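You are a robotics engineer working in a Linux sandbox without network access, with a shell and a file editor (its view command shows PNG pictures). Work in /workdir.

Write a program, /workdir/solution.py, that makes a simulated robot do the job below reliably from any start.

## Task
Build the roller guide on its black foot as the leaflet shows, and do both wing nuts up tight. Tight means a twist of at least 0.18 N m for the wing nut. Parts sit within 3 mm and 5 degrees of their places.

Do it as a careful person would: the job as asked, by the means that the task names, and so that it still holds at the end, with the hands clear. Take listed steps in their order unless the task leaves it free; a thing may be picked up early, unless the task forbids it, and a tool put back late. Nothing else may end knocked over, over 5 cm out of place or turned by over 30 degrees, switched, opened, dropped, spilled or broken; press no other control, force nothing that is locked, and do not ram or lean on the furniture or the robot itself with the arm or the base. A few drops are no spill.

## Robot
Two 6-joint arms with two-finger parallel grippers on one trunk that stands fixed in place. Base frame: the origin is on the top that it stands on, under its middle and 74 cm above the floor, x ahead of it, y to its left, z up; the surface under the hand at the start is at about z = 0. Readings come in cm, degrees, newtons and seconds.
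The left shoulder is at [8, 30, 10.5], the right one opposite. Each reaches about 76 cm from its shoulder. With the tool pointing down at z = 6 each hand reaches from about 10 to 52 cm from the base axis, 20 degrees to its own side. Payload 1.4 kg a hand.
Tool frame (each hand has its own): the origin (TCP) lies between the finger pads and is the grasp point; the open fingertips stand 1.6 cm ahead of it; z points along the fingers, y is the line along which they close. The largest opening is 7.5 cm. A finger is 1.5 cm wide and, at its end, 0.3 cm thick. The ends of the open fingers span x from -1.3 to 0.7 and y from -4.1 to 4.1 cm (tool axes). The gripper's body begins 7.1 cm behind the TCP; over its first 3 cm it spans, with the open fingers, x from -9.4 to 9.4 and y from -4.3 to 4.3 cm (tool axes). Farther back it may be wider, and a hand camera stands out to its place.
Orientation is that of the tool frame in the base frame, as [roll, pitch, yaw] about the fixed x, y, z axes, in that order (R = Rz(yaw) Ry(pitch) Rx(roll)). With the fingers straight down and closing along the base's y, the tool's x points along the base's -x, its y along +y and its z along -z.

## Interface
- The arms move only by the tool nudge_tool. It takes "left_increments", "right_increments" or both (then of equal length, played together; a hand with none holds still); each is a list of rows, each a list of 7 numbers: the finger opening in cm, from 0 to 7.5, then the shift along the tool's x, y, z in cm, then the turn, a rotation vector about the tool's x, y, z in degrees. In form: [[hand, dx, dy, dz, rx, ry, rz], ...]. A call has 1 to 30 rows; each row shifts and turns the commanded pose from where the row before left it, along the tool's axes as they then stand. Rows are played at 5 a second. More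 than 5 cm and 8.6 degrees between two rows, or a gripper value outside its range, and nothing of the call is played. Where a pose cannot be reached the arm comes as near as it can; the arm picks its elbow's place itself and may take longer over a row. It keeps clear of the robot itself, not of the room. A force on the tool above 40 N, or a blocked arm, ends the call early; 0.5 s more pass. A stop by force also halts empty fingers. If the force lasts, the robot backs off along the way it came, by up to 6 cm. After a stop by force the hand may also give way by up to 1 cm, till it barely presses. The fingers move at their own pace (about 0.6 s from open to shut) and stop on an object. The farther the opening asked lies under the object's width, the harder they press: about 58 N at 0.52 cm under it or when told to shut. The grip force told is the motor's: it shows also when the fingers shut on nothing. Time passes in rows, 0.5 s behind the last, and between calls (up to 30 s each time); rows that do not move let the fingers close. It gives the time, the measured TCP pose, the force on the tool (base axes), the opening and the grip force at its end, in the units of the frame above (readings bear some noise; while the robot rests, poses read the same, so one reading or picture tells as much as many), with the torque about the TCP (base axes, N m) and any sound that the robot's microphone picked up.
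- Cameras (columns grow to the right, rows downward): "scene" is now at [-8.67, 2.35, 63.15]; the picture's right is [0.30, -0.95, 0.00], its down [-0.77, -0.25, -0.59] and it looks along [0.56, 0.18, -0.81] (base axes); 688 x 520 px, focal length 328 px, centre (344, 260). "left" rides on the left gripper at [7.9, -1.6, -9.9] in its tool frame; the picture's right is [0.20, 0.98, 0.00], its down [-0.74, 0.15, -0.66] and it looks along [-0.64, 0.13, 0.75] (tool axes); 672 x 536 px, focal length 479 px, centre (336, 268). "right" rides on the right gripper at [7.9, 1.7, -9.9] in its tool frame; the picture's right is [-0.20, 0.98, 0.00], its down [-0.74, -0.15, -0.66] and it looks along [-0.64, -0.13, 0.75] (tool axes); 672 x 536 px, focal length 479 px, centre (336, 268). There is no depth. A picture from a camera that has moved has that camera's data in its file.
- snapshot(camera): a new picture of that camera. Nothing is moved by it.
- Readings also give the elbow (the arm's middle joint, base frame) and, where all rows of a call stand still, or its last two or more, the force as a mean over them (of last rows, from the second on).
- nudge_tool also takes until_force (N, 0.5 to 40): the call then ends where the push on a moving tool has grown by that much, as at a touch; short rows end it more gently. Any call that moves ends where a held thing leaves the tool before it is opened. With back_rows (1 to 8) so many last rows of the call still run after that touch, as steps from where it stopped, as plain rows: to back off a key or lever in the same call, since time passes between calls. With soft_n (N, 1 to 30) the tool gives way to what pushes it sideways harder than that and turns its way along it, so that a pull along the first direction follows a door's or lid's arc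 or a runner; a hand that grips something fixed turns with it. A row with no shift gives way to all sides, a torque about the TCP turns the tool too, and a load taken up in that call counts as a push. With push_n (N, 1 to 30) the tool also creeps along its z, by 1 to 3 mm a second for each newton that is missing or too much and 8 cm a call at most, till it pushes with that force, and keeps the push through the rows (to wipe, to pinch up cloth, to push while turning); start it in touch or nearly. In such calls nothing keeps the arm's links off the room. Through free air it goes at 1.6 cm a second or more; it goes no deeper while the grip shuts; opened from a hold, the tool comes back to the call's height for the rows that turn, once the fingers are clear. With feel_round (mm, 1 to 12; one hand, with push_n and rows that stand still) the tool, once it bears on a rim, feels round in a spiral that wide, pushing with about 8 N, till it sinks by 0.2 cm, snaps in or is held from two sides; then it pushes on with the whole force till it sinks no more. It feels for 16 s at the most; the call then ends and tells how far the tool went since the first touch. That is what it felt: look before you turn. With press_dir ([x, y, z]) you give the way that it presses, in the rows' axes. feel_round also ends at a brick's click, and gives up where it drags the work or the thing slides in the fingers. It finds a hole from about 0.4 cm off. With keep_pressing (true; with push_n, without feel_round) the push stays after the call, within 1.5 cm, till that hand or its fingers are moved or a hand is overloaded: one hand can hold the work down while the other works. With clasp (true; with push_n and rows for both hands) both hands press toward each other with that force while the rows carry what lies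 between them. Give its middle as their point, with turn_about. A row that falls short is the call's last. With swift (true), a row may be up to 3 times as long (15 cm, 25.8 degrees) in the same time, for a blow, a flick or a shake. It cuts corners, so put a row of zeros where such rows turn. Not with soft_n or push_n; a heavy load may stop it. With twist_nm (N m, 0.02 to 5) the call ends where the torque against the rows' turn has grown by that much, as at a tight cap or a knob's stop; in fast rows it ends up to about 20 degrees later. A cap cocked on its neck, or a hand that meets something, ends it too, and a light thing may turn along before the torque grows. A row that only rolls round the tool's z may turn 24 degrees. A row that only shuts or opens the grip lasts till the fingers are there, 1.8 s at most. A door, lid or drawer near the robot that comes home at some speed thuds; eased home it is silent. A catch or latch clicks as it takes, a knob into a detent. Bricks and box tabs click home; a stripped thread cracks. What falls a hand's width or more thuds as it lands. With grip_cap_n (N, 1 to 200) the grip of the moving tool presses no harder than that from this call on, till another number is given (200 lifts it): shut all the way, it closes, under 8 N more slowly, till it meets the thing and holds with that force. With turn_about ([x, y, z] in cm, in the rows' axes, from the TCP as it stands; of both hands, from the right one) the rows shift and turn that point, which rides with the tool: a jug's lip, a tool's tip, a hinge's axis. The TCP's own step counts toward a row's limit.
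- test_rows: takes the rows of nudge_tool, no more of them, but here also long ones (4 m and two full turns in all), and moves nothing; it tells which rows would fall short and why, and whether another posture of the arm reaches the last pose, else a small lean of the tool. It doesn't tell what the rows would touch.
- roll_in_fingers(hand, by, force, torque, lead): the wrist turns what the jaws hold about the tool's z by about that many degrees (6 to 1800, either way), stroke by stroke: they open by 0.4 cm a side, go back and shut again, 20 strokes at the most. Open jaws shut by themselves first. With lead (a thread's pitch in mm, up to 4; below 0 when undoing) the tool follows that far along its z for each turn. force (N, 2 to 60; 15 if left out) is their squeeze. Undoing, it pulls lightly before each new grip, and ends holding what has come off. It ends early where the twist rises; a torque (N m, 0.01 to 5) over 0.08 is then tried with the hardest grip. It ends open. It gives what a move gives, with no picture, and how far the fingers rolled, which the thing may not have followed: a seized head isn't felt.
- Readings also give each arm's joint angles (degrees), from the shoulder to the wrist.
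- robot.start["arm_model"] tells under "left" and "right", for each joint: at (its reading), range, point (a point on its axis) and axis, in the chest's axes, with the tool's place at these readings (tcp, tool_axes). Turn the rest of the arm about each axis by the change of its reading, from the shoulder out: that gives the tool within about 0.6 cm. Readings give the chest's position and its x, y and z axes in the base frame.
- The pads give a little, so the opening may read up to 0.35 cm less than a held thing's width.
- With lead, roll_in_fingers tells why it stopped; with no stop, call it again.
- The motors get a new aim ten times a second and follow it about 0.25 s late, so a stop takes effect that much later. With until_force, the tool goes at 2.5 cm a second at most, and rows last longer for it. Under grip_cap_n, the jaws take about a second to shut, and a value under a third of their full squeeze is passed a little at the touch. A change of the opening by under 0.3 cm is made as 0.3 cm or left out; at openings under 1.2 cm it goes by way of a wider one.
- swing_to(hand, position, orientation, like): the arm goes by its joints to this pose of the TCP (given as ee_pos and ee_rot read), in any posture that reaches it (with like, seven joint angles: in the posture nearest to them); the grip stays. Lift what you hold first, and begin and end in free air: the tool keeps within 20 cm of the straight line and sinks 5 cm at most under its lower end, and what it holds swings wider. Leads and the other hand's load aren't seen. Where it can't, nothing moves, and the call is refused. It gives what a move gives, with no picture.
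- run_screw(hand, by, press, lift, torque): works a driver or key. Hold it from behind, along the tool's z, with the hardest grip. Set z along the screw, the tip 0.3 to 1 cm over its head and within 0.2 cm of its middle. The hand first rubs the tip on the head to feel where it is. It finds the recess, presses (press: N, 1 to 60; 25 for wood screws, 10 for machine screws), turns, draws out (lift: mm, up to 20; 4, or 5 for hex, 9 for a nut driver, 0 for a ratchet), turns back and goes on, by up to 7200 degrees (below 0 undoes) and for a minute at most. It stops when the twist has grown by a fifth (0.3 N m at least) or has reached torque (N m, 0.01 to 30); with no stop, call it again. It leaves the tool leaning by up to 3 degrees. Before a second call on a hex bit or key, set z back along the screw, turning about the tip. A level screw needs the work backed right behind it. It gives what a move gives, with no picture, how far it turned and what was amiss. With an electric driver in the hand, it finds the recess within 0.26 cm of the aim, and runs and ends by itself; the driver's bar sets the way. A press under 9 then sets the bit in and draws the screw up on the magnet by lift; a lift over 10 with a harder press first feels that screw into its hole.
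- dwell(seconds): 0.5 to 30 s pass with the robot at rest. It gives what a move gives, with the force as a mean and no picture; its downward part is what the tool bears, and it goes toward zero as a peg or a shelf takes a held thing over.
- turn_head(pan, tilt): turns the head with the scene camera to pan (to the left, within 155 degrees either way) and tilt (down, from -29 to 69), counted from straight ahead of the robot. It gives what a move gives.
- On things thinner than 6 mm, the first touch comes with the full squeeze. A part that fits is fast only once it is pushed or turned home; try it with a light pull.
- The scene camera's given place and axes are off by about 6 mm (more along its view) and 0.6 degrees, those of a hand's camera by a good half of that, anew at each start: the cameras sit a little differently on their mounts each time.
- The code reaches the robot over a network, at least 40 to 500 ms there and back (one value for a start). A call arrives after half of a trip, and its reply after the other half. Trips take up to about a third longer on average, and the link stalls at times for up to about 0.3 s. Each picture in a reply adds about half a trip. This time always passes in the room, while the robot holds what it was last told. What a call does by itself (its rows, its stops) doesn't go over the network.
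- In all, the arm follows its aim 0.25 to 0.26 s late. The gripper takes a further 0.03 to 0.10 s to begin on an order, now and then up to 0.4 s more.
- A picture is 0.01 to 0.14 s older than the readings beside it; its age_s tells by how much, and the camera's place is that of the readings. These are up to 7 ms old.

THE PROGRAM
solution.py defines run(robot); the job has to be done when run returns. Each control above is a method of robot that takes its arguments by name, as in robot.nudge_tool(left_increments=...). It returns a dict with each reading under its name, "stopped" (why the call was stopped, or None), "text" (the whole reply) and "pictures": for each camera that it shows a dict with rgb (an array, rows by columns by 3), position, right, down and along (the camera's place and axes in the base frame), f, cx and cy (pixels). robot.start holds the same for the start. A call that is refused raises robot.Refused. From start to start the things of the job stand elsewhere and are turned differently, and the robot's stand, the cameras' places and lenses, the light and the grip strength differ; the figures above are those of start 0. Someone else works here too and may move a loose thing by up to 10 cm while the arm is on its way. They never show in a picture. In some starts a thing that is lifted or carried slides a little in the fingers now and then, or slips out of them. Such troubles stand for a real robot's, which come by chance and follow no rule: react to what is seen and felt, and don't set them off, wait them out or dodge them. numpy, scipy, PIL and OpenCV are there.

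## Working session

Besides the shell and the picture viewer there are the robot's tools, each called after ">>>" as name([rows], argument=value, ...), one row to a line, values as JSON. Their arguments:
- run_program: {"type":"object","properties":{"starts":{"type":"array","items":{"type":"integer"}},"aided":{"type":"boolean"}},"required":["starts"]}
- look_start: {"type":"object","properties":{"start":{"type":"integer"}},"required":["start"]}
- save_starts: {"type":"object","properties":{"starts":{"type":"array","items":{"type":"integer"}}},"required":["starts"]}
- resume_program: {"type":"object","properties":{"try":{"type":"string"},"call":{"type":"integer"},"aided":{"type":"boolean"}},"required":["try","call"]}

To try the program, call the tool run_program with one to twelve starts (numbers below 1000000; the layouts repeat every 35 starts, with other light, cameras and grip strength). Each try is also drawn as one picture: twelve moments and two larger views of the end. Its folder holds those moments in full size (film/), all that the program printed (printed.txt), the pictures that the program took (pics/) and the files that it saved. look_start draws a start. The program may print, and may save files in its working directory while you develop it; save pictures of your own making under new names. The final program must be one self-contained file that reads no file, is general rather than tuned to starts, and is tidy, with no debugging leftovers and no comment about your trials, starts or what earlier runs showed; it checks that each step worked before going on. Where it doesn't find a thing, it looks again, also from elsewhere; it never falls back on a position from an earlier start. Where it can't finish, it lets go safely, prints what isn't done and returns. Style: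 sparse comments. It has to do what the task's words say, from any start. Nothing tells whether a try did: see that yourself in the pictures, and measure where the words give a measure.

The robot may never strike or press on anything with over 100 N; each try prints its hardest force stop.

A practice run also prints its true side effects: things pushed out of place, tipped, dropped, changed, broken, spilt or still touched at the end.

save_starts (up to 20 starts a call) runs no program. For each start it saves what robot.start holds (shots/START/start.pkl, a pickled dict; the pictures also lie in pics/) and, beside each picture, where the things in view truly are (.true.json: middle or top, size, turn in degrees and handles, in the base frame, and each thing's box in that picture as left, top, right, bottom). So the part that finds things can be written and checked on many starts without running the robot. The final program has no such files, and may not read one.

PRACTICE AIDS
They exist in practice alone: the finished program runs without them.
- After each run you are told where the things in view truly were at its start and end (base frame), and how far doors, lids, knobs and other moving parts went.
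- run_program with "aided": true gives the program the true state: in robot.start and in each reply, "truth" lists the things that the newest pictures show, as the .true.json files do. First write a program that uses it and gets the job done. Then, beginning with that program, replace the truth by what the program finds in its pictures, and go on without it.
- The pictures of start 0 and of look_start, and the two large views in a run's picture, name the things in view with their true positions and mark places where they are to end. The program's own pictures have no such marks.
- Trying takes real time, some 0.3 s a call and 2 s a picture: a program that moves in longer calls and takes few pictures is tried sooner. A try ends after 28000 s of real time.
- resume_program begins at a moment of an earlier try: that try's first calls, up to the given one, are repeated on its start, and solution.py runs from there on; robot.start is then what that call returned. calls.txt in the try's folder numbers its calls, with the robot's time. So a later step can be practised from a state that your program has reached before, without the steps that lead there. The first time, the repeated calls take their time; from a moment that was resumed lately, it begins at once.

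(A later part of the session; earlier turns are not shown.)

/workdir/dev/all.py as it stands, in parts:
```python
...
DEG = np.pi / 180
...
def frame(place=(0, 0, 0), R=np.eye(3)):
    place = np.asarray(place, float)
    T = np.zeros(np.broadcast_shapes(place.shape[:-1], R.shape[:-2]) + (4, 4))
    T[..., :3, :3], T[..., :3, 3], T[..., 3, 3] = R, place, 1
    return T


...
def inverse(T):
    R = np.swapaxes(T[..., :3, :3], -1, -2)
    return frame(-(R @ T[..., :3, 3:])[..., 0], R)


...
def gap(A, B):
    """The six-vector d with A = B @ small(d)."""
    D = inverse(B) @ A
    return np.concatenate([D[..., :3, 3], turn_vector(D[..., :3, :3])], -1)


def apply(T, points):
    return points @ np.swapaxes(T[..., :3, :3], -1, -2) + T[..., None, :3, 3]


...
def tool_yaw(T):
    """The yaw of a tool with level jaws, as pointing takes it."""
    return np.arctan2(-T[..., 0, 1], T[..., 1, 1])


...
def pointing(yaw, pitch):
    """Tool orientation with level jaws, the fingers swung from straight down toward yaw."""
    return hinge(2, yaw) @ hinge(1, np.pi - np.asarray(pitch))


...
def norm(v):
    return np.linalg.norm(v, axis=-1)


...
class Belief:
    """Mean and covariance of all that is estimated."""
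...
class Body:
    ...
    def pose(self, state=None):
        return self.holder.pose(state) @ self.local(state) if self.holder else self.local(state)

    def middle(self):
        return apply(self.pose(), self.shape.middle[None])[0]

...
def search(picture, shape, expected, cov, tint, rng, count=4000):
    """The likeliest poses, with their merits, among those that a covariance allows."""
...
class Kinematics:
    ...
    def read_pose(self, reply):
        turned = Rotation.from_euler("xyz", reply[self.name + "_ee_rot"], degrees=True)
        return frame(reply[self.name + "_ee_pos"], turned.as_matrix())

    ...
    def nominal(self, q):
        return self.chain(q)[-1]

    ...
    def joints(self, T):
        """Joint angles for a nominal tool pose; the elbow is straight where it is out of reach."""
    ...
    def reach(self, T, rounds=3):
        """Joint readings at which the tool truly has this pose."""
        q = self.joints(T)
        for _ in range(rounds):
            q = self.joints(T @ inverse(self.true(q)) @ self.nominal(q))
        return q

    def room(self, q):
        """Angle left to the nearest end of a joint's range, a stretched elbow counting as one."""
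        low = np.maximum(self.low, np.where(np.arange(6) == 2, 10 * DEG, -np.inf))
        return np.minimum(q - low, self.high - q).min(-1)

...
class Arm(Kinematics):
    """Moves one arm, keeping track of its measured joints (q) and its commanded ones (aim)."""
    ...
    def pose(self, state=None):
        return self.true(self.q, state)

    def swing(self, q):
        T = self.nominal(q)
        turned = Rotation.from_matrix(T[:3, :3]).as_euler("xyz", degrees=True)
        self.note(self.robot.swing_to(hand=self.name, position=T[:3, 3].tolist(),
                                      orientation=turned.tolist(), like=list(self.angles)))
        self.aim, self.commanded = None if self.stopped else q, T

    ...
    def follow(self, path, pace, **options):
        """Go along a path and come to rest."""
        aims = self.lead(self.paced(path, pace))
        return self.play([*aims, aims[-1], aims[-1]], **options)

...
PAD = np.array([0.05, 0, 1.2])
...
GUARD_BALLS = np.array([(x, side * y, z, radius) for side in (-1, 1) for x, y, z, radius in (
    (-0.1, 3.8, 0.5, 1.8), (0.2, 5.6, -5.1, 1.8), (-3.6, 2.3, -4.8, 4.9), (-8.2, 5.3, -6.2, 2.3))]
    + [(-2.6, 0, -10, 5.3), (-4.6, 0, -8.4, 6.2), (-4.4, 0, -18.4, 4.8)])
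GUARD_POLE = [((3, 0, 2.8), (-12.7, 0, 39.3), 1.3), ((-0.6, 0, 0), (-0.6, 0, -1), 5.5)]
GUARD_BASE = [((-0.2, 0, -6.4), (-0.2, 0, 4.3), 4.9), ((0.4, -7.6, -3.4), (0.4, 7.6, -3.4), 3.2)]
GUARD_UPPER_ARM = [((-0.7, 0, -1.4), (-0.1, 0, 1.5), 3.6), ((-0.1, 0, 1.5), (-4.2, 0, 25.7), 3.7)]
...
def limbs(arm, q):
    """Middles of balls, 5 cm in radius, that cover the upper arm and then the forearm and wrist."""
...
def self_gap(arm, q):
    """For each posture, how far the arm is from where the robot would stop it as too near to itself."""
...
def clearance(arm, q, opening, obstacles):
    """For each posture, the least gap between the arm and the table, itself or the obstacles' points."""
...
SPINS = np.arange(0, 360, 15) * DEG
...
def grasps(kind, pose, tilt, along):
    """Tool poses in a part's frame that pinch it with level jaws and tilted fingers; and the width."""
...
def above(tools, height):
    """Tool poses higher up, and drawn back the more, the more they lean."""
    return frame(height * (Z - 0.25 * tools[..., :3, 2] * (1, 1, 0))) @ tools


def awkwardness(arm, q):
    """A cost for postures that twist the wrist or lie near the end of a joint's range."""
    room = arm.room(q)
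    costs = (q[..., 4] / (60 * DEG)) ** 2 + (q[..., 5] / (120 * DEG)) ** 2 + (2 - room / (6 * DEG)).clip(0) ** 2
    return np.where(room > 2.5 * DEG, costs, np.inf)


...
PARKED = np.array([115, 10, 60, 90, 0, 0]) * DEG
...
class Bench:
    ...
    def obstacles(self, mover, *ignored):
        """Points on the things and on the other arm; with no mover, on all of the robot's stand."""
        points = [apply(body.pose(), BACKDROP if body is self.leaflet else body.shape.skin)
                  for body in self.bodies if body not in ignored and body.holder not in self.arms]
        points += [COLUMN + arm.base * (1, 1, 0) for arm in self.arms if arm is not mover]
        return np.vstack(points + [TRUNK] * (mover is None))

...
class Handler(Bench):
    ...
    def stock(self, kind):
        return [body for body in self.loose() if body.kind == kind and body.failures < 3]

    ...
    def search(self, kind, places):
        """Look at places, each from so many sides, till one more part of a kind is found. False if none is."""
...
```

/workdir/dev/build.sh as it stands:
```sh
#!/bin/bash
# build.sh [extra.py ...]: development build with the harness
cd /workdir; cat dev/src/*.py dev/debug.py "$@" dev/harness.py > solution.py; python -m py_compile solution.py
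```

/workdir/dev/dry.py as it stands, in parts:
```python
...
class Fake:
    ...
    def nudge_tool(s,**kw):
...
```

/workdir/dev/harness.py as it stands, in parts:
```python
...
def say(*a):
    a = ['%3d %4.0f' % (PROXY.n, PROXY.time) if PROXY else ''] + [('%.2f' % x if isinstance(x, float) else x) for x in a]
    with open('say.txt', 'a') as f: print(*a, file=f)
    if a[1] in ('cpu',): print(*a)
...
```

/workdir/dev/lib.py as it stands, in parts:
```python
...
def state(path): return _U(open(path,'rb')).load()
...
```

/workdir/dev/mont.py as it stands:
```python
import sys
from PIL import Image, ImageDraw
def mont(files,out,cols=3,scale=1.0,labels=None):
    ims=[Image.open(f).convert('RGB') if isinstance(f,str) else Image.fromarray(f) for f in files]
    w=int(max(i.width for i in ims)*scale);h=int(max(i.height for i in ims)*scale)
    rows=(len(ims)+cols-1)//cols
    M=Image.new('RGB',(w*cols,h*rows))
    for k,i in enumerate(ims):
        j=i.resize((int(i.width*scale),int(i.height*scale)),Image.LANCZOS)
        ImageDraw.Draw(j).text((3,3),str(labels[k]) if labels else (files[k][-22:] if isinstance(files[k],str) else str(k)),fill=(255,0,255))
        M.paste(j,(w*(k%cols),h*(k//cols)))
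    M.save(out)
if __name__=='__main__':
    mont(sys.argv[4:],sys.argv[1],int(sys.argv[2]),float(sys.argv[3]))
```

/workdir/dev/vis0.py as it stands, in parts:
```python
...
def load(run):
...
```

```bash
cd /workdir/dev; ls; grep -l "test_rows" *.py; cat > /tmp/a.py <<'E'
from lib import *
job=state('/workdir/runs/026_start12/state280.pkl')
L=pickle.load(open('/workdir/runs/026_start12/log.pkl','rb'))
def parts(arm,q):
    def nearest(points, radii, capsules):
        gaps = []
        for a, b, radius in capsules:
            span, off = np.subtract(b, a), points - a
            gaps.append(norm(off - np.clip(off @ span / (span @ span), 0, 1)[..., None] * span) - radius - radii)
        g=np.array(gaps); return round(g.min(),2),np.unravel_index(g.argmin(),g.shape)
    chain, camera = arm.chain(q), arm.nominal_mount[:3, 3] * (1.1, 1.2, 1.08)
    balls = np.concatenate([apply(chain[6], np.vstack([GUARD_BALLS[:, :3], camera])), apply(chain[4], np.array([(-7.7, 0, 1.9)]))], -2)
    radii = np.r_[GUARD_BALLS[:, 3], 2.2, 3.3]
    return [nearest(balls, radii, GUARD_POLE), nearest(limbs(arm, q)[..., 7:14, :], 4.5, GUARD_POLE),
                   nearest(balls - arm.base, radii, GUARD_BASE), nearest(balls - arm.base * (1, -1, 1), radii, GUARD_BASE),
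                   nearest(apply(inverse(chain[1]), balls), radii, GUARD_UPPER_ARM)]
for n,k in ((251,0),(253,0),(283,0),(289,1),(291,1),(292,1)):
    d=next(d for d in L if d['n']==n); arm=job.arms[k]; q=arm.joints(arm.read_pose(d))
    print(n,q/DEG,parts(arm,q), arm.low/DEG, arm.high/DEG)
part=min(job.stock('bush'),key=lambda b:b.middle()[0]); print(part.middle())
for arm in job.arms:
  print(arm.name,arm.shyness)
  obs=job.obstacles(arm,part)
  for tilt in np.r_[-65:66:5]*DEG:
    holds,width=grasps('bush',part.pose(),tilt,0)
    if not len(holds): continue
    tools=part.pose()@holds
    st=np.stack([tools, above(tools, 2), above(tools, 5)], 1); q=arm.reach(st); aw=awkwardness(arm,q).max(1)
    out=[]
    for k in np.flatnonzero(aw<np.inf):
        sp=clearance(arm,q[k],2.2,obs)+arm.shyness
        if sp.min()>-1: out.append('%d:%s'%(tool_yaw(tools[k])/DEG,sp.round(1)))
    if out: print(' ',round(tilt/DEG),*out)
E
export OMP_NUM_THREADS=1; python /tmp/a.py 2>&1 | tail -50
```

```text
all.py
b29.pkl
b9.pkl
build.sh
cal1.pkl
cal1.py
cal2.pkl
cal2.py
cal3.py
cal4.py
cal5.py
col.py
debug.py
dry.py
ed.py
exp2.py
exp3.py
exp4.py
explib.py
harness.py
kin.py
lab.py
lib.py
lst.py
mont.py
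replay.py
res.py
res.sh
src
src_v1
src_v2
src_v3
src_v4
src_v5
src_v6
stats.py
t1.py
t10.py
t11.py
t12.py
t13.py
t14.py
t15.py
t16.py
t17.py
t18.py
t19.py
t2.py
t20.py
t21.py
t22.py
t23.py
t24.py
t25.py
t26.py
t27.py
t28.py
t29.py
t3.py
t30.py
t31.py
t32.py
t33.py
t34.py
t35.py
t36.py
t37.py
t38.py
t39.py
t4.py
t40.py
t41.py
t42.py
t43.py
t44.py
t45.py
t46.py
t47.py
t48.py
t49.py
t5.py
t50.py
t51.py
t52.py
t53.py
t54.py
t55.py
t56.py
t57.py
t58.py
t59.py
t6.py
t60.py
t61.py
t62.py
t63.py
t64.py
t7.py
t8.py
t9.py
v
vis0.py
x1.py
x2.py
x3.py
x4.py
x5.py
x5b.py
x5c.py
x6.py
x7.py
x8.py
x3.py
x7.py
x8.py
Traceback (most recent call last):
  File "/tmp/a.py", line 1, in <module>
    from lib import *
ModuleNotFoundError: No module named 'lib'
```

```bash
cd /workdir/dev; export OMP_NUM_THREADS=1 PYTHONPATH=/workdir/dev; python /tmp/a.py 2>&1 | tail -50; cat x8.py; cat x7.py | head -50
```

```text
Traceback (most recent call last):
  File "/tmp/a.py", line 1, in <module>
    from lib import *
  File "/workdir/dev/lib.py", line 5, in <module>
    exec(compile(''.join(open(f).read() for f in sorted(glob.glob('/workdir/dev/src/*.py'))),'/workdir/dev/all.py','exec'))
    ~~~~^^^^^^^^^^^^^^^^^^^^^^^^^^^^^^^^^^^^^^^^^^^^^^^^^^^^^^^^^^^^^^^^^^^^^^^^^^^^^^^^^^^^^^^^^^^^^^^^^^^^^^^^^^^^^^^^^^^
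  File "/workdir/dev/all.py", line 11, in <module>
    import cv2
ModuleNotFoundError: No module named 'cv2'
import re, pickle, time as _t
def run(robot):
    B=Belief(); arms=[Arm(robot,h,B) for h in('left','right')]
    rng=np.random.default_rng(int(robot.start['left_ee_pos'][0]*100)); out=[]
    for a in arms:
        a.swing(np.array([0,-10,80,75,0,0])*DEG)
    t0=_t.time()
    for it in range(4000):
        if len(out)>=450 or _t.time()-t0>600: break
        a=arms[int(rng.random()<0.25)]; sg=np.sign(a.base[1]); q0=a.aim
        z=rng.choice([1,3,6.5,9,14,20])+rng.uniform(0,1.5); pitch=rng.choice([0,0,rng.uniform(0,60)])*DEG; yaw=rng.uniform(-180,180)*DEG if pitch else rng.uniform(-115,115)*DEG
        if rng.random()<0.55:
            az=np.full(26,rng.uniform(-75,40)*DEG*sg); r=np.linspace(30,6,26)+rng.uniform(0,1)+22*np.sin(pitch)*max(np.cos(yaw),0)*np.linspace(1,.6,26)
        elif rng.random()<0.6:
            r=np.full(26,rng.uniform(19,46)); az=sg*(np.linspace(-50,-105,26)+rng.uniform(0,2))*DEG
        else:
            r=np.linspace(16,38,26)+rng.uniform(0,1); az=np.full(26,sg*rng.uniform(-150,-60)*DEG)
        place=np.c_[6+r*np.cos(az),a.base[1]+r*np.sin(az),np.full(26,z)]
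        T=frame(place)@pointing(az+yaw,np.full(26,pitch))@frame(-PAD); Q=a.joints(T)
        ok=(a.room(Q)>2*DEG)&(norm(gap(a.nominal(Q),T))<.01)
        if not ok.any(): continue
        i=ok.argmax(); n=np.argmin(np.r_[ok[i:],False])
        if n<8: continue
        Q=Q[i:i+n]; op=float(rng.choice([1.2,3,5,7.5]))
        ob=np.vstack([TRUNK,SOCKET+a.base*(1,1,0)])
        if clearance(a,Q[-1:],op,ob)[0]>3.5 and clearance(a,Q[::3],op,ob).min()>3.5 or clearance(a,Q[:1],op,ob)[0]<1.5: continue
        up=np.r_[Q[0,0],np.array([-25,78,90,0,0])*DEG]
        P=a.nominal(np.vstack([q0,(q0+up)/2,up,(up+Q[0])/2,Q]))
        rows=np.c_[np.full(len(P)-1,op),gap(P[1:],P[:-1])/([1]*3+[DEG]*3)]
        try: t=robot.test_rows(**{a.name+'_increments':rows.round(2).tolist()})['text']
        except robot.Refused as e: say('refused',str(e)[:80]); continue
        C=[P[0]]
        for row in rows.round(2): C.append(C[-1]@small(row[1:]*np.repeat([1,DEG],3)))
        out.append(dict(hand=a.name,op=op,Q=a.joints(np.array(C[4:])),text=t))
    pickle.dump(out,open('guard.pkl','wb')); print(len(out),_t.time()-t0)
import re
def run(robot):
    B=Belief();a=Arm(robot,'left',B);a.swing(a.q-5*DEG*np.eye(6)[1]);q0=a.aim
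    for az,z in((-30,6.75),(-70,6.75),(0,1.0)):
      for r in (12,14,15,16,17,18,19,20,21,22,24):
        place=np.array([6+r*np.cos(az*DEG),30+r*np.sin(az*DEG),z]);yaws=(az+np.arange(-110,111,10))*DEG
        Q=a.joints(frame(place)@pointing(yaws,0)@frame(-PAD));P=a.nominal(np.vstack([q0,(q0+Q[0])/2,Q]))
        rows=np.c_[np.full(len(P)-1,5),gap(P[1:],P[:-1])/([1]*3+[DEG]*3)]
        t=robot.test_rows(left_increments=rows.tolist())['text'];m=re.search(r'short: row ([\d, ]+)',t);bad=[int(x)-2 for x in re.findall(r'\d+',m[1])] if m else []
        d=hand_distance(a,apply(inverse(a.nominal(Q)),limbs(a,Q)[:,:5]),5)
        print(az,z,r,''.join('x' if k in bad else '.' for k in range(len(Q))),d.min(0).round(1))
```

```bash
cd /workdir/dev; export OMP_NUM_THREADS=1; cp /tmp/a.py t65.py; python t65.py 2>&1 | tail -50; ls /workdir/runs/*/guard.pkl
```

```text
251 [-46.549   4.455 110.801  96.274   8.785 -15.23 ] [(np.float64(13.03), (np.int64(1), np.int64(0))), (np.float64(24.34), (np.int64(0), np.int64(4))), (np.float64(2.68), (np.int64(1), np.int64(4))), (np.float64(29.09), (np.int64(1), np.int64(3))), (np.float64(3.03), (np.int64(0), np.int64(4)))] [-173.     -87.993  -11.777  -74.233  -78.    -117.999] [148.    118.007 161.223 101.767  78.    118.001]
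253 [-46.799   5.282 112.474  94.073   8.847 -15.306] [(np.float64(12.67), (np.int64(1), np.int64(2))), (np.float64(24.04), (np.int64(0), np.int64(4))), (np.float64(1.99), (np.int64(1), np.int64(4))), (np.float64(28.96), (np.int64(1), np.int64(3))), (np.float64(3.11), (np.int64(0), np.int64(4)))] [-173.     -87.993  -11.777  -74.233  -78.    -117.999] [148.    118.007 161.223 101.767  78.    118.001]
283 [-46.606   4.955 112.421  93.991   8.614 -15.222] [(np.float64(12.78), (np.int64(1), np.int64(0))), (np.float64(24.13), (np.int64(0), np.int64(4))), (np.float64(2.11), (np.int64(1), np.int64(4))), (np.float64(29.03), (np.int64(1), np.int64(3))), (np.float64(3.17), (np.int64(0), np.int64(4)))] [-173.     -87.993  -11.777  -74.233  -78.    -117.999] [148.    118.007 161.223 101.767  78.    118.001]
289 [ 73.715  39.891  50.842  71.977 -46.323 -72.628] [(np.float64(13.88), (np.int64(1), np.int64(4))), (np.float64(15.35), (np.int64(0), np.int64(2))), (np.float64(31.88), (np.int64(1), np.int64(5))), (np.float64(2.56), (np.int64(0), np.int64(2))), (np.float64(23.37), (np.int64(1), np.int64(10)))] [-148.006  -88.001  -11.761  -74.233  -78.    -118.   ] [172.994 117.999 161.239 101.767  78.    118.   ]
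291 [ 73.707  40.506  52.175  71.559 -46.336 -72.7  ] [(np.float64(13.12), (np.int64(1), np.int64(4))), (np.float64(15.19), (np.int64(0), np.int64(2))), (np.float64(31.36), (np.int64(1), np.int64(5))), (np.float64(2.3), (np.int64(0), np.int64(2))), (np.float64(23.43), (np.int64(1), np.int64(10)))] [-148.006  -88.001  -11.761  -74.233  -78.    -118.   ] [172.994 117.999 161.239 101.767  78.    118.   ]
292 [ 73.535  37.799  60.85   59.566 -49.337 -70.951] [(np.float64(12.93), (np.int64(1), np.int64(5))), (np.float64(15.16), (np.int64(0), np.int64(2))), (np.float64(31.61), (np.int64(1), np.int64(5))), (np.float64(1.4), (np.int64(1), np.int64(4))), (np.float64(24.63), (np.int64(1), np.int64(10)))] [-148.006  -88.001  -11.761  -74.233  -78.    -118.   ] [172.994 117.999 161.239 101.767  78.    118.   ]
[ 9.902 19.662  1.4  ]
left 0.8
  -40 0:[-0.9 -0.2  1.6] -15:[0.  0.6 2.6]
  -35 0:[-1.  -0.4  1.5] -74:[-0.9 -0.4  1.6] -59:[-0.1  0.4  2.2] -45:[0.8 1.1 2.8] -30:[0.8 1.2 2.9] -15:[-0.   0.4  2.3]
  -30 -59:[-0.1  0.3  2.1] -45:[0.7 1.  2.6] -30:[0.7 1.1 2.8] -15:[-0.1  0.3  2.1]
  -25 -59:[-0.2  0.2  1.9] -45:[0.6 1.  2.5] -30:[0.7 1.1 2.7] -15:[-0.2  0.2  2. ]
  -20 -59:[-0.2  0.1  1.8] -45:[0.6 0.9 2.4] -30:[0.6 1.  2.5] -15:[-0.3  0.1  1.8]
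  -15 -59:[-0.3  0.   1.7] -45:[0.5 0.8 2.3] -30:[0.6 0.9 2.4] -15:[-0.3  0.   1.5]
  -10 -59:[-0.7 -0.1  1.3] -45:[0.5 0.7 2.2] -30:[0.5 0.8 2.2] -15:[-0.4 -0.1  1.2]
  -5 -45:[0.4 0.6 2.1] -30:[0.5 0.7 1.9] -15:[-0.4 -0.2  0.8]
  0 -45:[0.1 0.5 2. ] -30:[0.4 0.6 1.6] -15:[-0.5 -0.4  0.4]
  5 -45:[-0.4  0.4  1.8] -30:[0.4 0.4 1.2] -15:[-1.  -1.  -0.1]
  10 -45:[-0.7  0.1  1.7] -30:[-0.1 -0.2  0.7]
  15 -45:[-0.8 -0.2  1.4] -30:[-0.6 -0.8  0.1]
  20 -45:[-0.8 -0.3  0.9]
right 0.5
  -50 -30:[0.1 0.9 2.9]
  -45 -30:[0.1 0.7 2.4]
  -40 -30:[0.1 0.6 2.4]
  -35 -30:[0.1 0.5 2.2]
  -30 -30:[0.1 0.5 2.2]
  -25 -30:[0.1 0.5 1.1]
  -20 -30:[0.1 0.5 0.8]
  -15 -30:[0.1 0.4 0.4]
  -10 -30:[-0.4 -0.4 -0.4]
  -5 -30:[-0.5 -0.2 -0.3]
  35 134:[-0.7  0.2  1.4]
  40 134:[-0.3  0.3  2.1] 149:[-0.4  0.3  1.4]
  45 134:[-0.3  0.5  2.5] 149:[0.4 0.8 2. ]
  50 134:[-0.3  0.6  2.7] 149:[0.4 1.2 2.6]
  55 134:[-0.3  0.6  2.8] 149:[0.2 1.3 3. ]
/workdir/runs/023_start2/guard.pkl
/workdir/runs/023_start5/guard.pkl
/workdir/runs/023_start6/guard.pkl
/workdir/runs/023_start9/guard.pkl
```

```bash
cd /workdir/dev; cat > x9.py <<'E'
import re, pickle, time as _t
def run(robot):
    B=Belief(); arms=[Arm(robot,h,B) for h in('left','right')]
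    out=[]
    for a in arms:
        for b in arms: 
            b.swing(np.array([0,-10,80,75,0,0])*DEG)
        b=arms[a is arms[0]]; b.swing(PARKED*(np.sign(b.base[1]),1,1,1,1,1))
        q0=a.aim
        for place in ((9.9,19.7),(12,20),(9,15),(14,24)):
          for spin in SPINS:
            tilts=np.r_[-65:66:5]*DEG
            h=1.3+0.9*np.clip(np.abs(tilts)/(15*DEG)-2.3,0,1.1)
            T=frame(np.c_[np.tile(place,(len(h),1)),h])@pointing(np.full(len(h),spin),tilts)@frame(-PAD); Q=a.joints(T)
            ok=(a.room(Q)>2*DEG)&(norm(gap(a.nominal(Q),T))<.01)&(self_gap(a,Q)>-3)
            if not ok.any(): continue
            Q=Q[ok][:25]; tl=tilts[ok][:25]
            up=np.r_[Q[0,0],np.array([-25,78,90,0,0])*DEG]
            P=a.nominal(np.vstack([q0,(q0+up)/2,up,(up+Q[0])/2,Q]))
            rows=np.c_[np.full(len(P)-1,2.2),gap(P[1:],P[:-1])/([1]*3+[DEG]*3)]
            t0=_t.time()
            try: r=robot.test_rows(**{a.name+'_increments':rows.round(2).tolist()}); t=r['text']
            except robot.Refused as e: say('refused',str(e)[:80]); continue
            m=re.search(r'short: row ([\d, ]+)',t);bad=[int(x)-4 for x in re.findall(r'\d+',m[1])] if m else []
            say(a.name,place,round(spin/DEG),'%.1fs'%(_t.time()-t0),' '.join('%d%s%.1f'%(round(x/DEG),'X' if k in bad else '.',g) for k,(x,g) in enumerate(zip(tl,self_gap(a,Q)+.5))))
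            out.append(dict(hand=a.name,op=2.2,Q=Q,text=t,keys=list(r)))
    pickle.dump(out,open('guard.pkl','wb')); print(out[0]['text'],out[0]['keys']); print(out[-1]['text'])
E
cd ..; dev/build.sh dev/x9.py
```

```text
(no output)
```

>>> run_program(starts=[12], aided=true)

```text
start 12: the program ran to its end; ended at 46 s after 113 calls; force stops 0; side effects: none; picture: runs/027_start12/film.png
truly, at the start (base frame, cm): guide foot middle [29.7, 4.3, 3.4], turned 78.0 degrees; steel axle middle [53.0, 34.8, 3.1], turned -105.0 degrees; thrust washer middle [34.6, 37.8, 1.9], turned -88.0 degrees; bronze bush middle [9.8, 19.8, 1.4], turned 60.0 degrees; guide roller middle [40.9, 15.9, 1.3], turned -140.0 degrees; steel axle middle [51.8, 30.5, 3.1], turned -105.0 degrees; thrust washer middle [34.8, 32.8, 1.9], turned -88.0 degrees; bronze bush middle [21.5, 18.0, 1.4], turned 103.0 degrees; guide roller middle [24.9, -18.8, 1.3], turned -102.0 degrees; steel axle middle [50.7, 26.1, 3.1], turned -105.0 degrees; thrust washer middle [35.0, 27.9, 1.9], turned -88.0 degrees; bronze bush middle [52.8, -1.0, 1.4], turned 136.0 degrees; guide roller middle [15.2, -8.9, 1.3], turned 93.0 degrees; top rail middle [50.3, -21.7, 0.6], turned -83.0 degrees; spacer middle [27.0, -25.2, 1.6], turned 17.0 degrees; spacer middle [28.2, -36.3, 1.6], turned 166.0 degrees
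truly, at the end (base frame, cm): guide foot middle [29.7, 4.3, 3.4], turned 78.0 degrees; steel axle middle [53.0, 34.8, 3.1], turned -105.0 degrees; thrust washer middle [34.6, 37.8, 1.9], turned -88.0 degrees; bronze bush middle [9.8, 19.8, 1.4], turned 60.0 degrees; guide roller middle [40.9, 15.9, 1.3], turned -140.0 degrees; steel axle middle [51.8, 30.5, 3.1], turned -105.0 degrees; thrust washer middle [34.8, 32.8, 1.9], turned -88.0 degrees; bronze bush middle [21.5, 18.0, 1.4], turned 103.0 degrees; guide roller middle [24.9, -18.8, 1.3], turned -102.0 degrees; steel axle middle [50.7, 26.1, 3.1], turned -105.0 degrees; thrust washer middle [35.0, 27.9, 1.9], turned -88.0 degrees; bronze bush middle [52.8, -1.0, 1.4], turned 136.0 degrees; guide roller middle [15.2, -8.9, 1.3], turned 93.0 degrees; top rail middle [50.3, -21.7, 0.6], turned -83.0 degrees; spacer middle [27.0, -25.2, 1.6], turned 17.0 degrees; spacer middle [28.2, -36.3, 1.6], turned 166.0 degrees
left hand would fall short: row 4, 5, 6, 7, 8, 11, 12, 13, 14, 15, 16, 17, 18, 19, 20, 21, 22, 23, 24 (row 4: the arm would meet the robot's body; short by 1.4 cm and 6.0 degrees; no clear posture reaches the last pose from here) ['stopped', 'text', 'left hand would fall short', 'truth', 'pictures']
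every row is in reach
113   29 cpu 0.56
```

```bash
cd /workdir; grep "(9.9, 19.7)" runs/027_start12/say.txt | cut -c1-330; echo; grep "(12, 20)" runs/027_start12/say.txt | cut -c1-330 | head -20
```

```text
  4    5 left (9.9, 19.7) 0 1.7s -65X-0.8 -60X-0.8 -55X-0.8 -50X-0.9 -45X-0.9 -40.-0.8 -35.-0.8 -30X-0.9 -25X-0.9 -20X-1.0 -15X-1.0 -10X-1.1 -5X-1.2 0X-1.3 5X-1.7 10X-2.0 15X-2.1 20X-2.2 25X-2.1 30X-2.0 35X-2.0
  5    5 left (9.9, 19.7) 15 0.9s -65X-1.8 -60X-1.8 -55X-1.8 -50X-1.9 -45X-1.8 -40X-1.8 -35X-1.8 -30X-1.8 -25X-1.9 -20X-1.9 -15X-2.0 -10X-2.0 -5X-2.1 0X-2.2 5X-2.2 10X-2.3 15X-2.3 20X-2.4 25X-2.4 30X-2.5
  6    5 left (9.9, 19.7) 195 0.6s 25X-2.4
  7    5 left (9.9, 19.7) 255 0.8s -35X-2.5
  8    5 left (9.9, 19.7) 270 1.2s -60X-1.6 -55X-1.6 -50X-1.6 -45X-1.6 -40X-1.6 -35X-1.6 -30X-1.6 -25X-1.7 -20X-1.7 -15X-1.8 -10X-2.3
  9    5 left (9.9, 19.7) 285 0.9s -60.-0.6 -55.-0.7 -50.-0.7 -45.-0.7 -40.-0.7 -35.-0.7 -30.-0.7 -25.-0.8 -20X-0.8 -15X-1.2 -10X-2.2
 10    5 left (9.9, 19.7) 300 0.6s -60.0.2 -55.0.2 -50.0.2 -45.0.2 -40.0.2 -35.0.2 -30.0.2 -25.0.1 -20.0.1 -15.-0.2 -10X-0.9 -5X-1.5 0X-2.2
 11    5 left (9.9, 19.7) 315 0.4s -60.1.0 -55.1.0 -50.1.0 -45.1.0 -40.1.0 -35.1.0 -30.0.9 -25.0.9 -20.0.9 -15.0.8 -10.0.8 -5.0.5 0.-0.1 5X-0.6 10X-0.8 15X-0.7 20X-0.8 25X-1.8
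 12    5 left (9.9, 19.7) 330 0.5s -65.1.0 -60.1.0 -55.1.0 -50.1.0 -45.1.0 -40.1.0 -35.1.0 -30.0.9 -25.0.9 -20.0.8 -15.0.8 -10.0.7 -5.0.7 0.0.6 5.0.6 10.0.2 15X-0.2 20X-0.6 25X-1.4 30X-2.0
 13    5 left (9.9, 19.7) 345 0.6s -65.0.2 -60.0.2 -55.0.1 -50.0.1 -45.0.1 -40.0.1 -35.0.1 -30.0.1 -25.0.0 -20.-0.0 -15.-0.1 -10.-0.2 -5.-0.2 0X-0.3 5X-0.6 10X-1.1 15X-1.5 20X-1.7 25X-1.8 30X-2.0 35X-2.3
 64   29 right (9.9, 19.7) 0 0.6s 0X-1.2 5X-1.3 10X-1.3 15X-1.5 20X-1.7 25X-1.8 30X-1.9 35X-2.0
 65   29 right (9.9, 19.7) 15 1.0s 10X-2.3 15X-2.3 20X-2.4 25X-2.4 30X-2.5
 66   29 right (9.9, 19.7) 90 0.7s 25X-2.4 30X-2.1 35X-1.8 40X-1.8 45X-1.8 50X-1.8 55X-1.8 60X-1.7 65X-1.7
 67   29 right (9.9, 19.7) 105 1.2s 20X-2.5 25X-2.1 30X-1.8 35X-1.4 40X-0.9 45X-0.9 50X-0.9 55X-0.8 60X-0.8 65X-0.7
 68   29 right (9.9, 19.7) 120 1.0s 20X-2.2 25X-1.8 30X-1.5 35X-1.1 40X-0.5 45.-0.0 50.0.0 55.0.1 60.0.1 65.0.1
 69   29 right (9.9, 19.7) 135 0.7s 20.-2.1 25.-1.5 30.-1.1 35.-0.7 40.-0.1 45.0.4 50.0.8 55.0.9 60.0.9 65.0.9
 70   29 right (9.9, 19.7) 150 0.6s 30.-1.6 35.-0.7 40.-0.1 45.0.4 50.0.8 55.0.8 60.0.9 65.0.9
 71   29 right (9.9, 19.7) 165 0.5s 30X-2.3 35X-1.6 40X-0.7 45X-0.1 50X-0.1 55X-0.1 60X-0.0
 72   29 right (9.9, 19.7) 330 0.7s -65.1.0 -60.1.0 -55.1.0 -50.1.0 -45.1.0 -40.1.0 -35.1.0 -30.0.9 -25.0.9 -20.0.8 -15.0.3 -10.-0.5 -5.-1.1 0.-1.6 5.-1.8
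 73   29 right (9.9, 19.7) 345 1.8s -60X0.2 -55X0.1 -50X0.1 -45X0.1 -40X0.1 -35X0.1 -30X0.1 -25X0.0 -20X-0.0 -15X-0.1 -10X-0.2 -5X-0.2 0X-0.3 5X-0.3 10X-0.4

 14    5 left (12, 20) 0 0.5s -65.1.3 -60.1.3 -55.1.3 -50.1.2 -45.1.2 -40.1.2 -35.1.2 -30.1.2 -25.1.1 -20.1.1 -15.1.0 -10.1.0 -5.0.7 0.0.1 5X-0.4 10X-0.8 15X-1.2 20X-1.4 25X-1.5 30X-1.5 35X-1.7 40X-1.9
 15    5 left (12, 20) 15 0.7s -65.0.3 -60.0.3 -55.0.3 -50.0.2 -45.0.2 -40.0.2 -35.0.3 -30.0.2 -25.0.2 -20.0.1 -15.0.0 -10.-0.0 -5X-0.5 0X-0.9 5X-1.2 10X-1.4 15X-1.5 20X-1.6 25X-1.5 30X-1.3 35X-1.6
 16    5 left (12, 20) 30 0.8s -65X-0.7 -60X-0.7 -55X-0.7 -50X-0.7 -45X-0.7 -40X-0.7 -35.-0.7 -30X-0.7 -25X-0.8 -20X-0.8 -15X-0.9 -10X-0.9 -5X-1.0 0X-1.1 5X-1.1 10X-1.2 15X-1.2 20X-1.3 25X-1.3 30X-1.4
 17    5 left (12, 20) 45 0.7s -65X-1.6 -60X-1.6 -55X-1.6 -50X-1.6 -45X-1.6 -40X-1.6 -35X-1.5 -30X-1.6 -25X-1.6 -20X-1.6 -15X-1.7 -10X-1.7 -5X-1.8 0X-1.8 5X-1.9 10X-1.9 15X-2.0 20X-2.0
 18    5 left (12, 20) 60 0.9s -65X-2.3 -60X-2.3 -55X-2.3 -50X-2.3 -45X-2.3 -40X-2.3 -35X-2.2 -30X-2.2 -25X-2.2 -20X-2.3 -15X-2.3 -10X-2.3 -5X-2.4 0X-2.4 5X-2.4 10X-2.4
 19    5 left (12, 20) 195 0.4s 15X-2.2 20X-1.7
 20    5 left (12, 20) 210 1.2s 15X-2.2 20X-1.9 25X-1.6
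 21    5 left (12, 20) 225 1.1s -45X-2.4 0X-2.5 5X-2.4 10X-2.2 15X-2.1 20X-1.9 25X-1.8 30X-1.8 35X-1.7
 22    5 left (12, 20) 240 1.1s -35X-2.5 -30X-2.5 -25X-2.5 -20X-2.5 -15X-2.5 -10X-2.5 -5X-2.5 0X-2.5 5X-2.5 10X-2.5 15X-2.4 20X-2.4 25X-2.4 30X-2.4 35X-2.3 40X-2.4
 23    5 left (12, 20) 255 1.0s -65X-2.2 -60X-2.3 -55X-2.3 -50X-2.3 -45X-2.3 -40X-2.2 -35X-2.1 -30X-2.2 -25X-2.2 -20X-2.2 -15X-2.3 -10X-2.3 -5X-2.3 0X-2.4 5X-2.4 10X-2.4 15X-2.4 20X-2.4 25X-2.5 30X-2.5 35X-2.5
 24    5 left (12, 20) 270 0.9s -60X-1.4 -55X-1.4 -50X-1.5 -45X-1.4 -40X-1.4 -35X-1.4 -30X-1.4 -25X-1.5 -20X-1.5 -15X-1.6 -10X-1.6 -5X-1.7 0X-2.0 5X-2.4 20X-2.2 25X-2.0 30X-2.0
 25    5 left (12, 20) 285 0.7s -60.-0.4 -55.-0.5 -50.-0.5 -45.-0.5 -40.-0.5 -35.-0.5 -30.-0.5 -25.-0.6 -20.-0.6 -15X-1.0 -10X-1.9
 26    5 left (12, 20) 300 0.7s -55.0.5 -50.0.5 -45.0.5 -40.0.5 -35.0.5 -30.0.5 -25.0.4 -20.0.4 -15X-0.5 -10X-1.4 -5X-2.3
 27    5 left (12, 20) 315 0.8s -60.1.5 -55.1.5 -50.1.5 -45.1.5 -40.1.5 -35.1.5 -30.1.4 -25.1.4 -20.1.3 -15.0.7 -10.0.1 -5X-0.5 0X-1.2 5X-1.9 10X-2.4 20X-2.5 25X-2.3
 28    5 left (12, 20) 330 0.8s -60.2.4 -55.2.4 -50.2.4 -45.2.3 -40.2.3 -35.2.3 -30.2.3 -25.2.3 -20.2.2 -15.2.1 -10.1.9 -5.1.5 0.1.0 5.0.6 10.0.4 15X0.4 20X-0.1 25X-1.1 30X-2.0
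 29    5 left (12, 20) 345 0.5s -65.2.3 -60.2.2 -55.2.2 -50.2.2 -45.2.2 -40.2.2 -35.2.2 -30.2.1 -25.2.1 -20.2.0 -15.2.0 -10.1.9 -5.1.9 0.1.5 5.0.9 10.0.3 15X-0.1 20X-0.5 25X-0.6 30X-1.2 35X-1.7 40X-1.9 45X-2.0 50X-2.3
 74   29 right (12, 20) 0 1.1s 10.-0.1 15.-0.5 20X-0.8 25X-1.1 30X-1.4 35X-1.7 40X-2.0
 75   29 right (12, 20) 15 1.3s 10X-0.6 15X-0.8 20X-0.9 25X-1.0 30X-1.2 35X-1.6 40X-1.6 45X-1.7 50X-1.8 55X-2.1 60X-2.4
 76   29 right (12, 20) 30 1.1s 10X-1.2 15X-1.2 20X-1.3 25X-1.3 30X-1.4 35X-1.6 40X-1.6 45X-1.6 50X-1.7 55X-1.8 60X-2.1 65X-2.4
 77   29 right (12, 20) 45 0.6s 10X-1.9 15X-2.0 20X-2.0 25X-2.0 30X-2.1 35X-2.1 40X-2.2 45X-2.3 50X-2.4 55X-2.4 60X-2.5 65X-2.5
```

```bash
cd /workdir/dev; cat > x10.py <<'E'
import re, pickle, time as _t
def run(robot):
    B=Belief(); arms=[Arm(robot,h,B) for h in('left','right')]
    L=pickle.load(open('/workdir/runs/026_start12/log.pkl','rb')); D={d['n']:d for d in L}
    for b in arms: b.swing(np.array([0,-10,80,75,0,0])*DEG)
    b=arms[1]; b.swing(PARKED*(np.sign(b.base[1]),1,1,1,1,1))
    a=arms[0]; q=a.joints(a.read_pose(D[251]))
    a.follow(np.array([np.r_[q[0],np.array([-25,78,90,0,0])*DEG],q]),3.0,grip=3.0); say(a.stopped,a.q/DEG)
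    rows=D[253]['kw']['left_increments']; say(np.array(rows))
    say(robot.test_rows(left_increments=rows)['text'])
    for op in (1.0,2.2,3.0,5.0,7.5):
      for dx,dy in ((0,0),(-1,0),(1,0),(0,-1),(0,1)):
        T=frame(np.c_[np.full(25,dx),np.full(25,dy),-np.arange(25)*0.25])@a.commanded
        P=np.concatenate([a.commanded[None],T]); rws=np.c_[np.full(len(P)-1,op),gap(P[1:],P[:-1])/([1]*3+[DEG]*3)]
        say(op,dx,dy,a.commanded[:3,3],robot.test_rows(left_increments=rws.round(2).tolist())['text'][:200])
    r=robot.nudge_tool(left_increments=rows); say(r['text'][:900])
E
cd ..; dev/build.sh dev/x10.py
```

```text
(no output)
```

>>> run_program(starts=[12], aided=true)

```text
start 12: the program ran to its end; ended at 11 s after 4 calls; force stops 0; side effects: none; picture: runs/028_start12/film.png
truly, at the start (base frame, cm): guide foot middle [29.7, 4.3, 3.4], turned 78.0 degrees; steel axle middle [53.0, 34.8, 3.1], turned -105.0 degrees; thrust washer middle [34.6, 37.8, 1.9], turned -88.0 degrees; bronze bush middle [9.8, 19.8, 1.4], turned 60.0 degrees; guide roller middle [40.9, 15.9, 1.3], turned -140.0 degrees; steel axle middle [51.8, 30.5, 3.1], turned -105.0 degrees; thrust washer middle [34.8, 32.8, 1.9], turned -88.0 degrees; bronze bush middle [21.5, 18.0, 1.4], turned 103.0 degrees; guide roller middle [24.9, -18.8, 1.3], turned -102.0 degrees; steel axle middle [50.7, 26.1, 3.1], turned -105.0 degrees; thrust washer middle [35.0, 27.9, 1.9], turned -88.0 degrees; bronze bush middle [52.8, -1.0, 1.4], turned 136.0 degrees; guide roller middle [15.2, -8.9, 1.3], turned 93.0 degrees; top rail middle [50.3, -21.7, 0.6], turned -83.0 degrees; spacer middle [27.0, -25.2, 1.6], turned 17.0 degrees; spacer middle [28.2, -36.3, 1.6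], turned 166.0 degrees
truly, at the end (base frame, cm): guide foot middle [29.7, 4.3, 3.4], turned 78.0 degrees; steel axle middle [53.0, 34.8, 3.1], turned -105.0 degrees; thrust washer middle [34.6, 37.8, 1.9], turned -88.0 degrees; bronze bush middle [9.8, 19.8, 1.4], turned 60.0 degrees; guide roller middle [40.9, 15.9, 1.3], turned -140.0 degrees; steel axle middle [51.8, 30.5, 3.1], turned -105.0 degrees; thrust washer middle [34.8, 32.8, 1.9], turned -88.0 degrees; guide roller middle [24.9, -18.8, 1.3], turned -102.0 degrees; steel axle middle [50.7, 26.1, 3.1], turned -105.0 degrees; thrust washer middle [35.0, 27.9, 1.9], turned -88.0 degrees; bronze bush middle [52.8, -1.0, 1.4], turned 136.0 degrees; guide roller middle [15.2, -8.9, 1.3], turned 93.0 degrees; top rail middle [50.3, -21.7, 0.6], turned -83.0 degrees; spacer middle [27.0, -25.2, 1.6], turned 17.0 degrees; spacer middle [28.2, -36.3, 1.6], turned 166.0 degrees; wing nut middle [48.3, 10.6, 0.9], turned -88.0 degrees
Traceback (most recent call last):
  File "solution.py", line 2383, in run
    try: _main(PROXY)
         ~~~~~^^^^^^^
  File "solution.py", line 2317, in run
    rows=D[253]['kw']['left_increments']; say(np.array(rows))
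                                          ~~~^^^^^^^^^^^^^^^^
  File "solution.py", line 2360, in say
    if a[1] in ('cpu',): print(*a)
       ^^^^^^^^^^^^^^^^
ValueError: The truth value of an array with more than one element is ambiguous. Use a.any() or a.all()
  4   10 cpu 0.09
```

```bash
cd /workdir; cut -c1-260 runs/028_start12/say.txt
```

```text
  4   10 None [-46.555   4.752 111.293  96.082   8.902 -15.219]
  4   10 [[ 3.    0.09  0.03  0.79 -0.27  0.59 -0.17]
 [ 3.   -0.45 -0.04  0.67  0.23 -0.17  0.13]
 [ 3.   -0.45 -0.03  0.65  0.22 -0.21  0.12]
 [ 3.   -0.4  -0.04  0.69  0.11 -0.15  0.05]
 [ 3.   -0.32 -0.07  0.74 -0.08  0.01 -0.14]
 [ 3.   -0.32 -0.05  0.73 -0.03  0.   -0.13]
 [ 3.   -0.2  -0.01  0.44 -0.03 -0.   -0.03]
 [ 3.   -0.09  0.03  0.18 -0.06 -0.02  0.02]
 [ 3.   -0.   -0.    0.   -0.   -0.    0.  ]
 [ 3.   -0.   -0.    0.   -0.   -0.    0.  ]]
  4   10 cpu 0.09
```

```bash
cd /workdir; sed -i "s/if a\[1\] in ('cpu',): print/if str(a[1]) == 'cpu': print/" dev/harness.py; dev/build.sh dev/x10.py
```

```text
(no output)
```

>>> run_program(starts=[12], aided=true)

```text
start 12: the program ran to its end; ended at 20 s after 31 calls; force stops 0; side effects: none; picture: runs/029_start12/film.png
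truly, at the start (base frame, cm): guide foot middle [29.7, 4.3, 3.4], turned 78.0 degrees; steel axle middle [53.0, 34.8, 3.1], turned -105.0 degrees; thrust washer middle [34.6, 37.8, 1.9], turned -88.0 degrees; bronze bush middle [9.8, 19.8, 1.4], turned 60.0 degrees; guide roller middle [40.9, 15.9, 1.3], turned -140.0 degrees; steel axle middle [51.8, 30.5, 3.1], turned -105.0 degrees; thrust washer middle [34.8, 32.8, 1.9], turned -88.0 degrees; bronze bush middle [21.5, 18.0, 1.4], turned 103.0 degrees; guide roller middle [24.9, -18.8, 1.3], turned -102.0 degrees; steel axle middle [50.7, 26.1, 3.1], turned -105.0 degrees; thrust washer middle [35.0, 27.9, 1.9], turned -88.0 degrees; bronze bush middle [52.8, -1.0, 1.4], turned 136.0 degrees; guide roller middle [15.2, -8.9, 1.3], turned 93.0 degrees; top rail middle [50.3, -21.7, 0.6], turned -83.0 degrees; spacer middle [27.0, -25.2, 1.6], turned 17.0 degrees; spacer middle [28.2, -36.3, 1.6], turned 166.0 degrees
truly, at the end (base frame, cm): guide foot middle [29.7, 4.3, 3.4], turned 78.0 degrees; steel axle middle [53.0, 34.8, 3.1], turned -105.0 degrees; thrust washer middle [34.6, 37.8, 1.9], turned -88.0 degrees; bronze bush middle [9.8, 19.8, 1.4], turned 60.0 degrees; guide roller middle [40.9, 15.9, 1.3], turned -140.0 degrees; steel axle middle [51.8, 30.5, 3.1], turned -105.0 degrees; thrust washer middle [34.8, 32.8, 1.9], turned -88.0 degrees; guide roller middle [24.9, -18.8, 1.3], turned -102.0 degrees; steel axle middle [50.7, 26.1, 3.1], turned -105.0 degrees; thrust washer middle [35.0, 27.9, 1.9], turned -88.0 degrees; bronze bush middle [52.8, -1.0, 1.4], turned 136.0 degrees; guide roller middle [15.2, -8.9, 1.3], turned 93.0 degrees; top rail middle [50.3, -21.7, 0.6], turned -83.0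 degrees; spacer middle [27.0, -25.2, 1.6], turned 17.0 degrees; spacer middle [28.2, -36.3, 1.6], turned 166.0 degrees; wing nut middle [48.3, 10.6, 0.9], turned -88.0 degrees
 31   20 cpu 0.14
```

```bash
cd /workdir; cut -c1-260 runs/029_start12/say.txt | tail -n +12
```

```text
  5   10 left hand would fall short: row 2, 3, 4, 5, 6, 7 (row 2: the arm would meet the robot's body; short by 0.7 cm and 0.0 degrees; no clear posture reaches the last pose from here)
  6   10 1.00 0 0 [10.316 19.811  8.163] every row is in reach
  7   10 1.00 -1 0 [10.316 19.811  8.163] every row is in reach
  8   10 1.00 1 0 [10.316 19.811  8.163] every row is in reach
  9   10 1.00 0 -1 [10.316 19.811  8.163] every row is in reach
 10   10 1.00 0 1 [10.316 19.811  8.163] every row is in reach
 11   10 2.20 0 0 [10.316 19.811  8.163] every row is in reach
 12   10 2.20 -1 0 [10.316 19.811  8.163] every row is in reach
 13   10 2.20 1 0 [10.316 19.811  8.163] every row is in reach
 14   10 2.20 0 -1 [10.316 19.811  8.163] every row is in reach
 15   10 2.20 0 1 [10.316 19.811  8.163] every row is in reach
 16   10 3.00 0 0 [10.316 19.811  8.163] every row is in reach
 17   10 3.00 -1 0 [10.316 19.811  8.163] every row is in reach
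 18   10 3.00 1 0 [10.316 19.811  8.163] every row is in reach
 19   10 3.00 0 -1 [10.316 19.811  8.163] every row is in reach
 20   10 3.00 0 1 [10.316 19.811  8.163] every row is in reach
 21   10 5.00 0 0 [10.316 19.811  8.163] every row is in reach
 22   10 5.00 -1 0 [10.316 19.811  8.163] every row is in reach
 23   10 5.00 1 0 [10.316 19.811  8.163] every row is in reach
 24   10 5.00 0 -1 [10.316 19.811  8.163] every row is in reach
 25   10 5.00 0 1 [10.316 19.811  8.163] every row is in reach
 26   10 7.50 0 0 [10.316 19.811  8.163] every row is in reach
 27   10 7.50 -1 0 [10.316 19.811  8.163] every row is in reach
 28   10 7.50 1 0 [10.316 19.811  8.163] every row is in reach
 29   10 7.50 0 -1 [10.316 19.811  8.163] every row is in reach
 30   10 7.50 0 1 [10.316 19.811  8.163] every row is in reach
 31   20 time: 20.0
left_ee_pos: [10.02, 20.14, 7.66]
left_ee_rot: [178.3, -34.9, 152.2]
left_contact_force: [0.3, 0.1, 1.3]
left_wrist_torque: [0.08, 0.03, -0.02]
left_width: 2.99
left_grasp_force: 0.1
left_joint angles: [46.9, 5.2, 0.0, 126.7, 82.0, 80.9, 15.7]
left_elbow: [9.0, 26.8, 36.79]
left hand out of reach, approached as far as the arm can: row 2 (row 2: the arm would meet the robot's body; short by 0.7 cm and 0.0 degrees)
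right_ee_pos: [-8.5, -61.2, 21.19]
right_ee_rot: [-179.6, 20.7, 65.5]
right_contact_force: [0.2, 0.9, -1.0]
right_wrist_torque: [-0.03, 0.01, 0.01]
right_width: 7.5
right_grasp_force: 0.0
right_joint angles: [-114.8, 9.4, 0.0, 74.2, 75.6, 90.3, -0.2]
right_elbow: [3.3, -35.81, 36.52]
left joints allow a turn about the tool's z of: [120.0, -80.0]
chest position: [0.01, -0.01, 10.5]
chest axes: [[1.0, 0.0, 0.0], [0.0, 1.0, 0.0], [0.0, 0.0, 1.0]]
head pan, tilt: [0.7, 58
 31   20 cpu 0.14
```

```bash
cd /workdir/dev; cat > x10.py <<'E'
import re, pickle, time as _t
def run(robot):
    B=Belief(); arms=[Arm(robot,h,B) for h in('left','right')]
    for b in arms: b.swing(np.array([0,-10,80,75,0,0])*DEG)
    b=arms[1]; b.swing(PARKED*(np.sign(b.base[1]),1,1,1,1,1))
    a=arms[0]; q0=a.aim
    def test(Ts):
        Q=a.joints(np.array(Ts)); up=np.r_[Q[0,0],np.array([-25,78,90,0,0])*DEG]
        P=np.concatenate([a.commanded[None],a.nominal(np.vstack([(q0+up)/2,up,(up+Q[0])/2,Q]))])
        rows=np.c_[np.full(len(P)-1,2.2),gap(P[1:],P[:-1])/([1]*3+[DEG]*3)]
        t=robot.test_rows(left_increments=rows.round(2).tolist())['text']
        m=re.search(r'short: row (\d+)',t); s=re.search(r'short by ([\d.]+) cm and ([\d.]+)',t)
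        return (int(m[1])-4,s[1],s[2]) if m else None
    for place in ((9.9,19.7),(11,19.7),(12,20),(13,20),(10,17),(14,24),(6,16)):
      for spin,tilt in ((-30,-32),(-45,-15),(-30,0),(-30,-60)):
        zs=np.arange(10,1,-.6); Ts=[frame((*place,z))@pointing(spin*DEG,tilt*DEG) for z in zs]
        if a.room(a.joints(np.array(Ts))).min()<DEG: zs=zs[3:];Ts=Ts[3:]
        r=test(Ts); say(place,spin,tilt,'room %.0f'%(a.room(a.joints(np.array(Ts))).min()/DEG),'descent',r and (round(zs[max(r[0],0)],1),r),'gap',self_gap(a,a.joints(Ts[r[0] if r else -1]))+.5,'direct',[(z,test([frame((*place,z))@pointing(spin*DEG,tilt*DEG)])) for z in (6,4,2.4)] if r else '')
E
cd ..; dev/build.sh dev/x10.py
```

```text
(no output)
```

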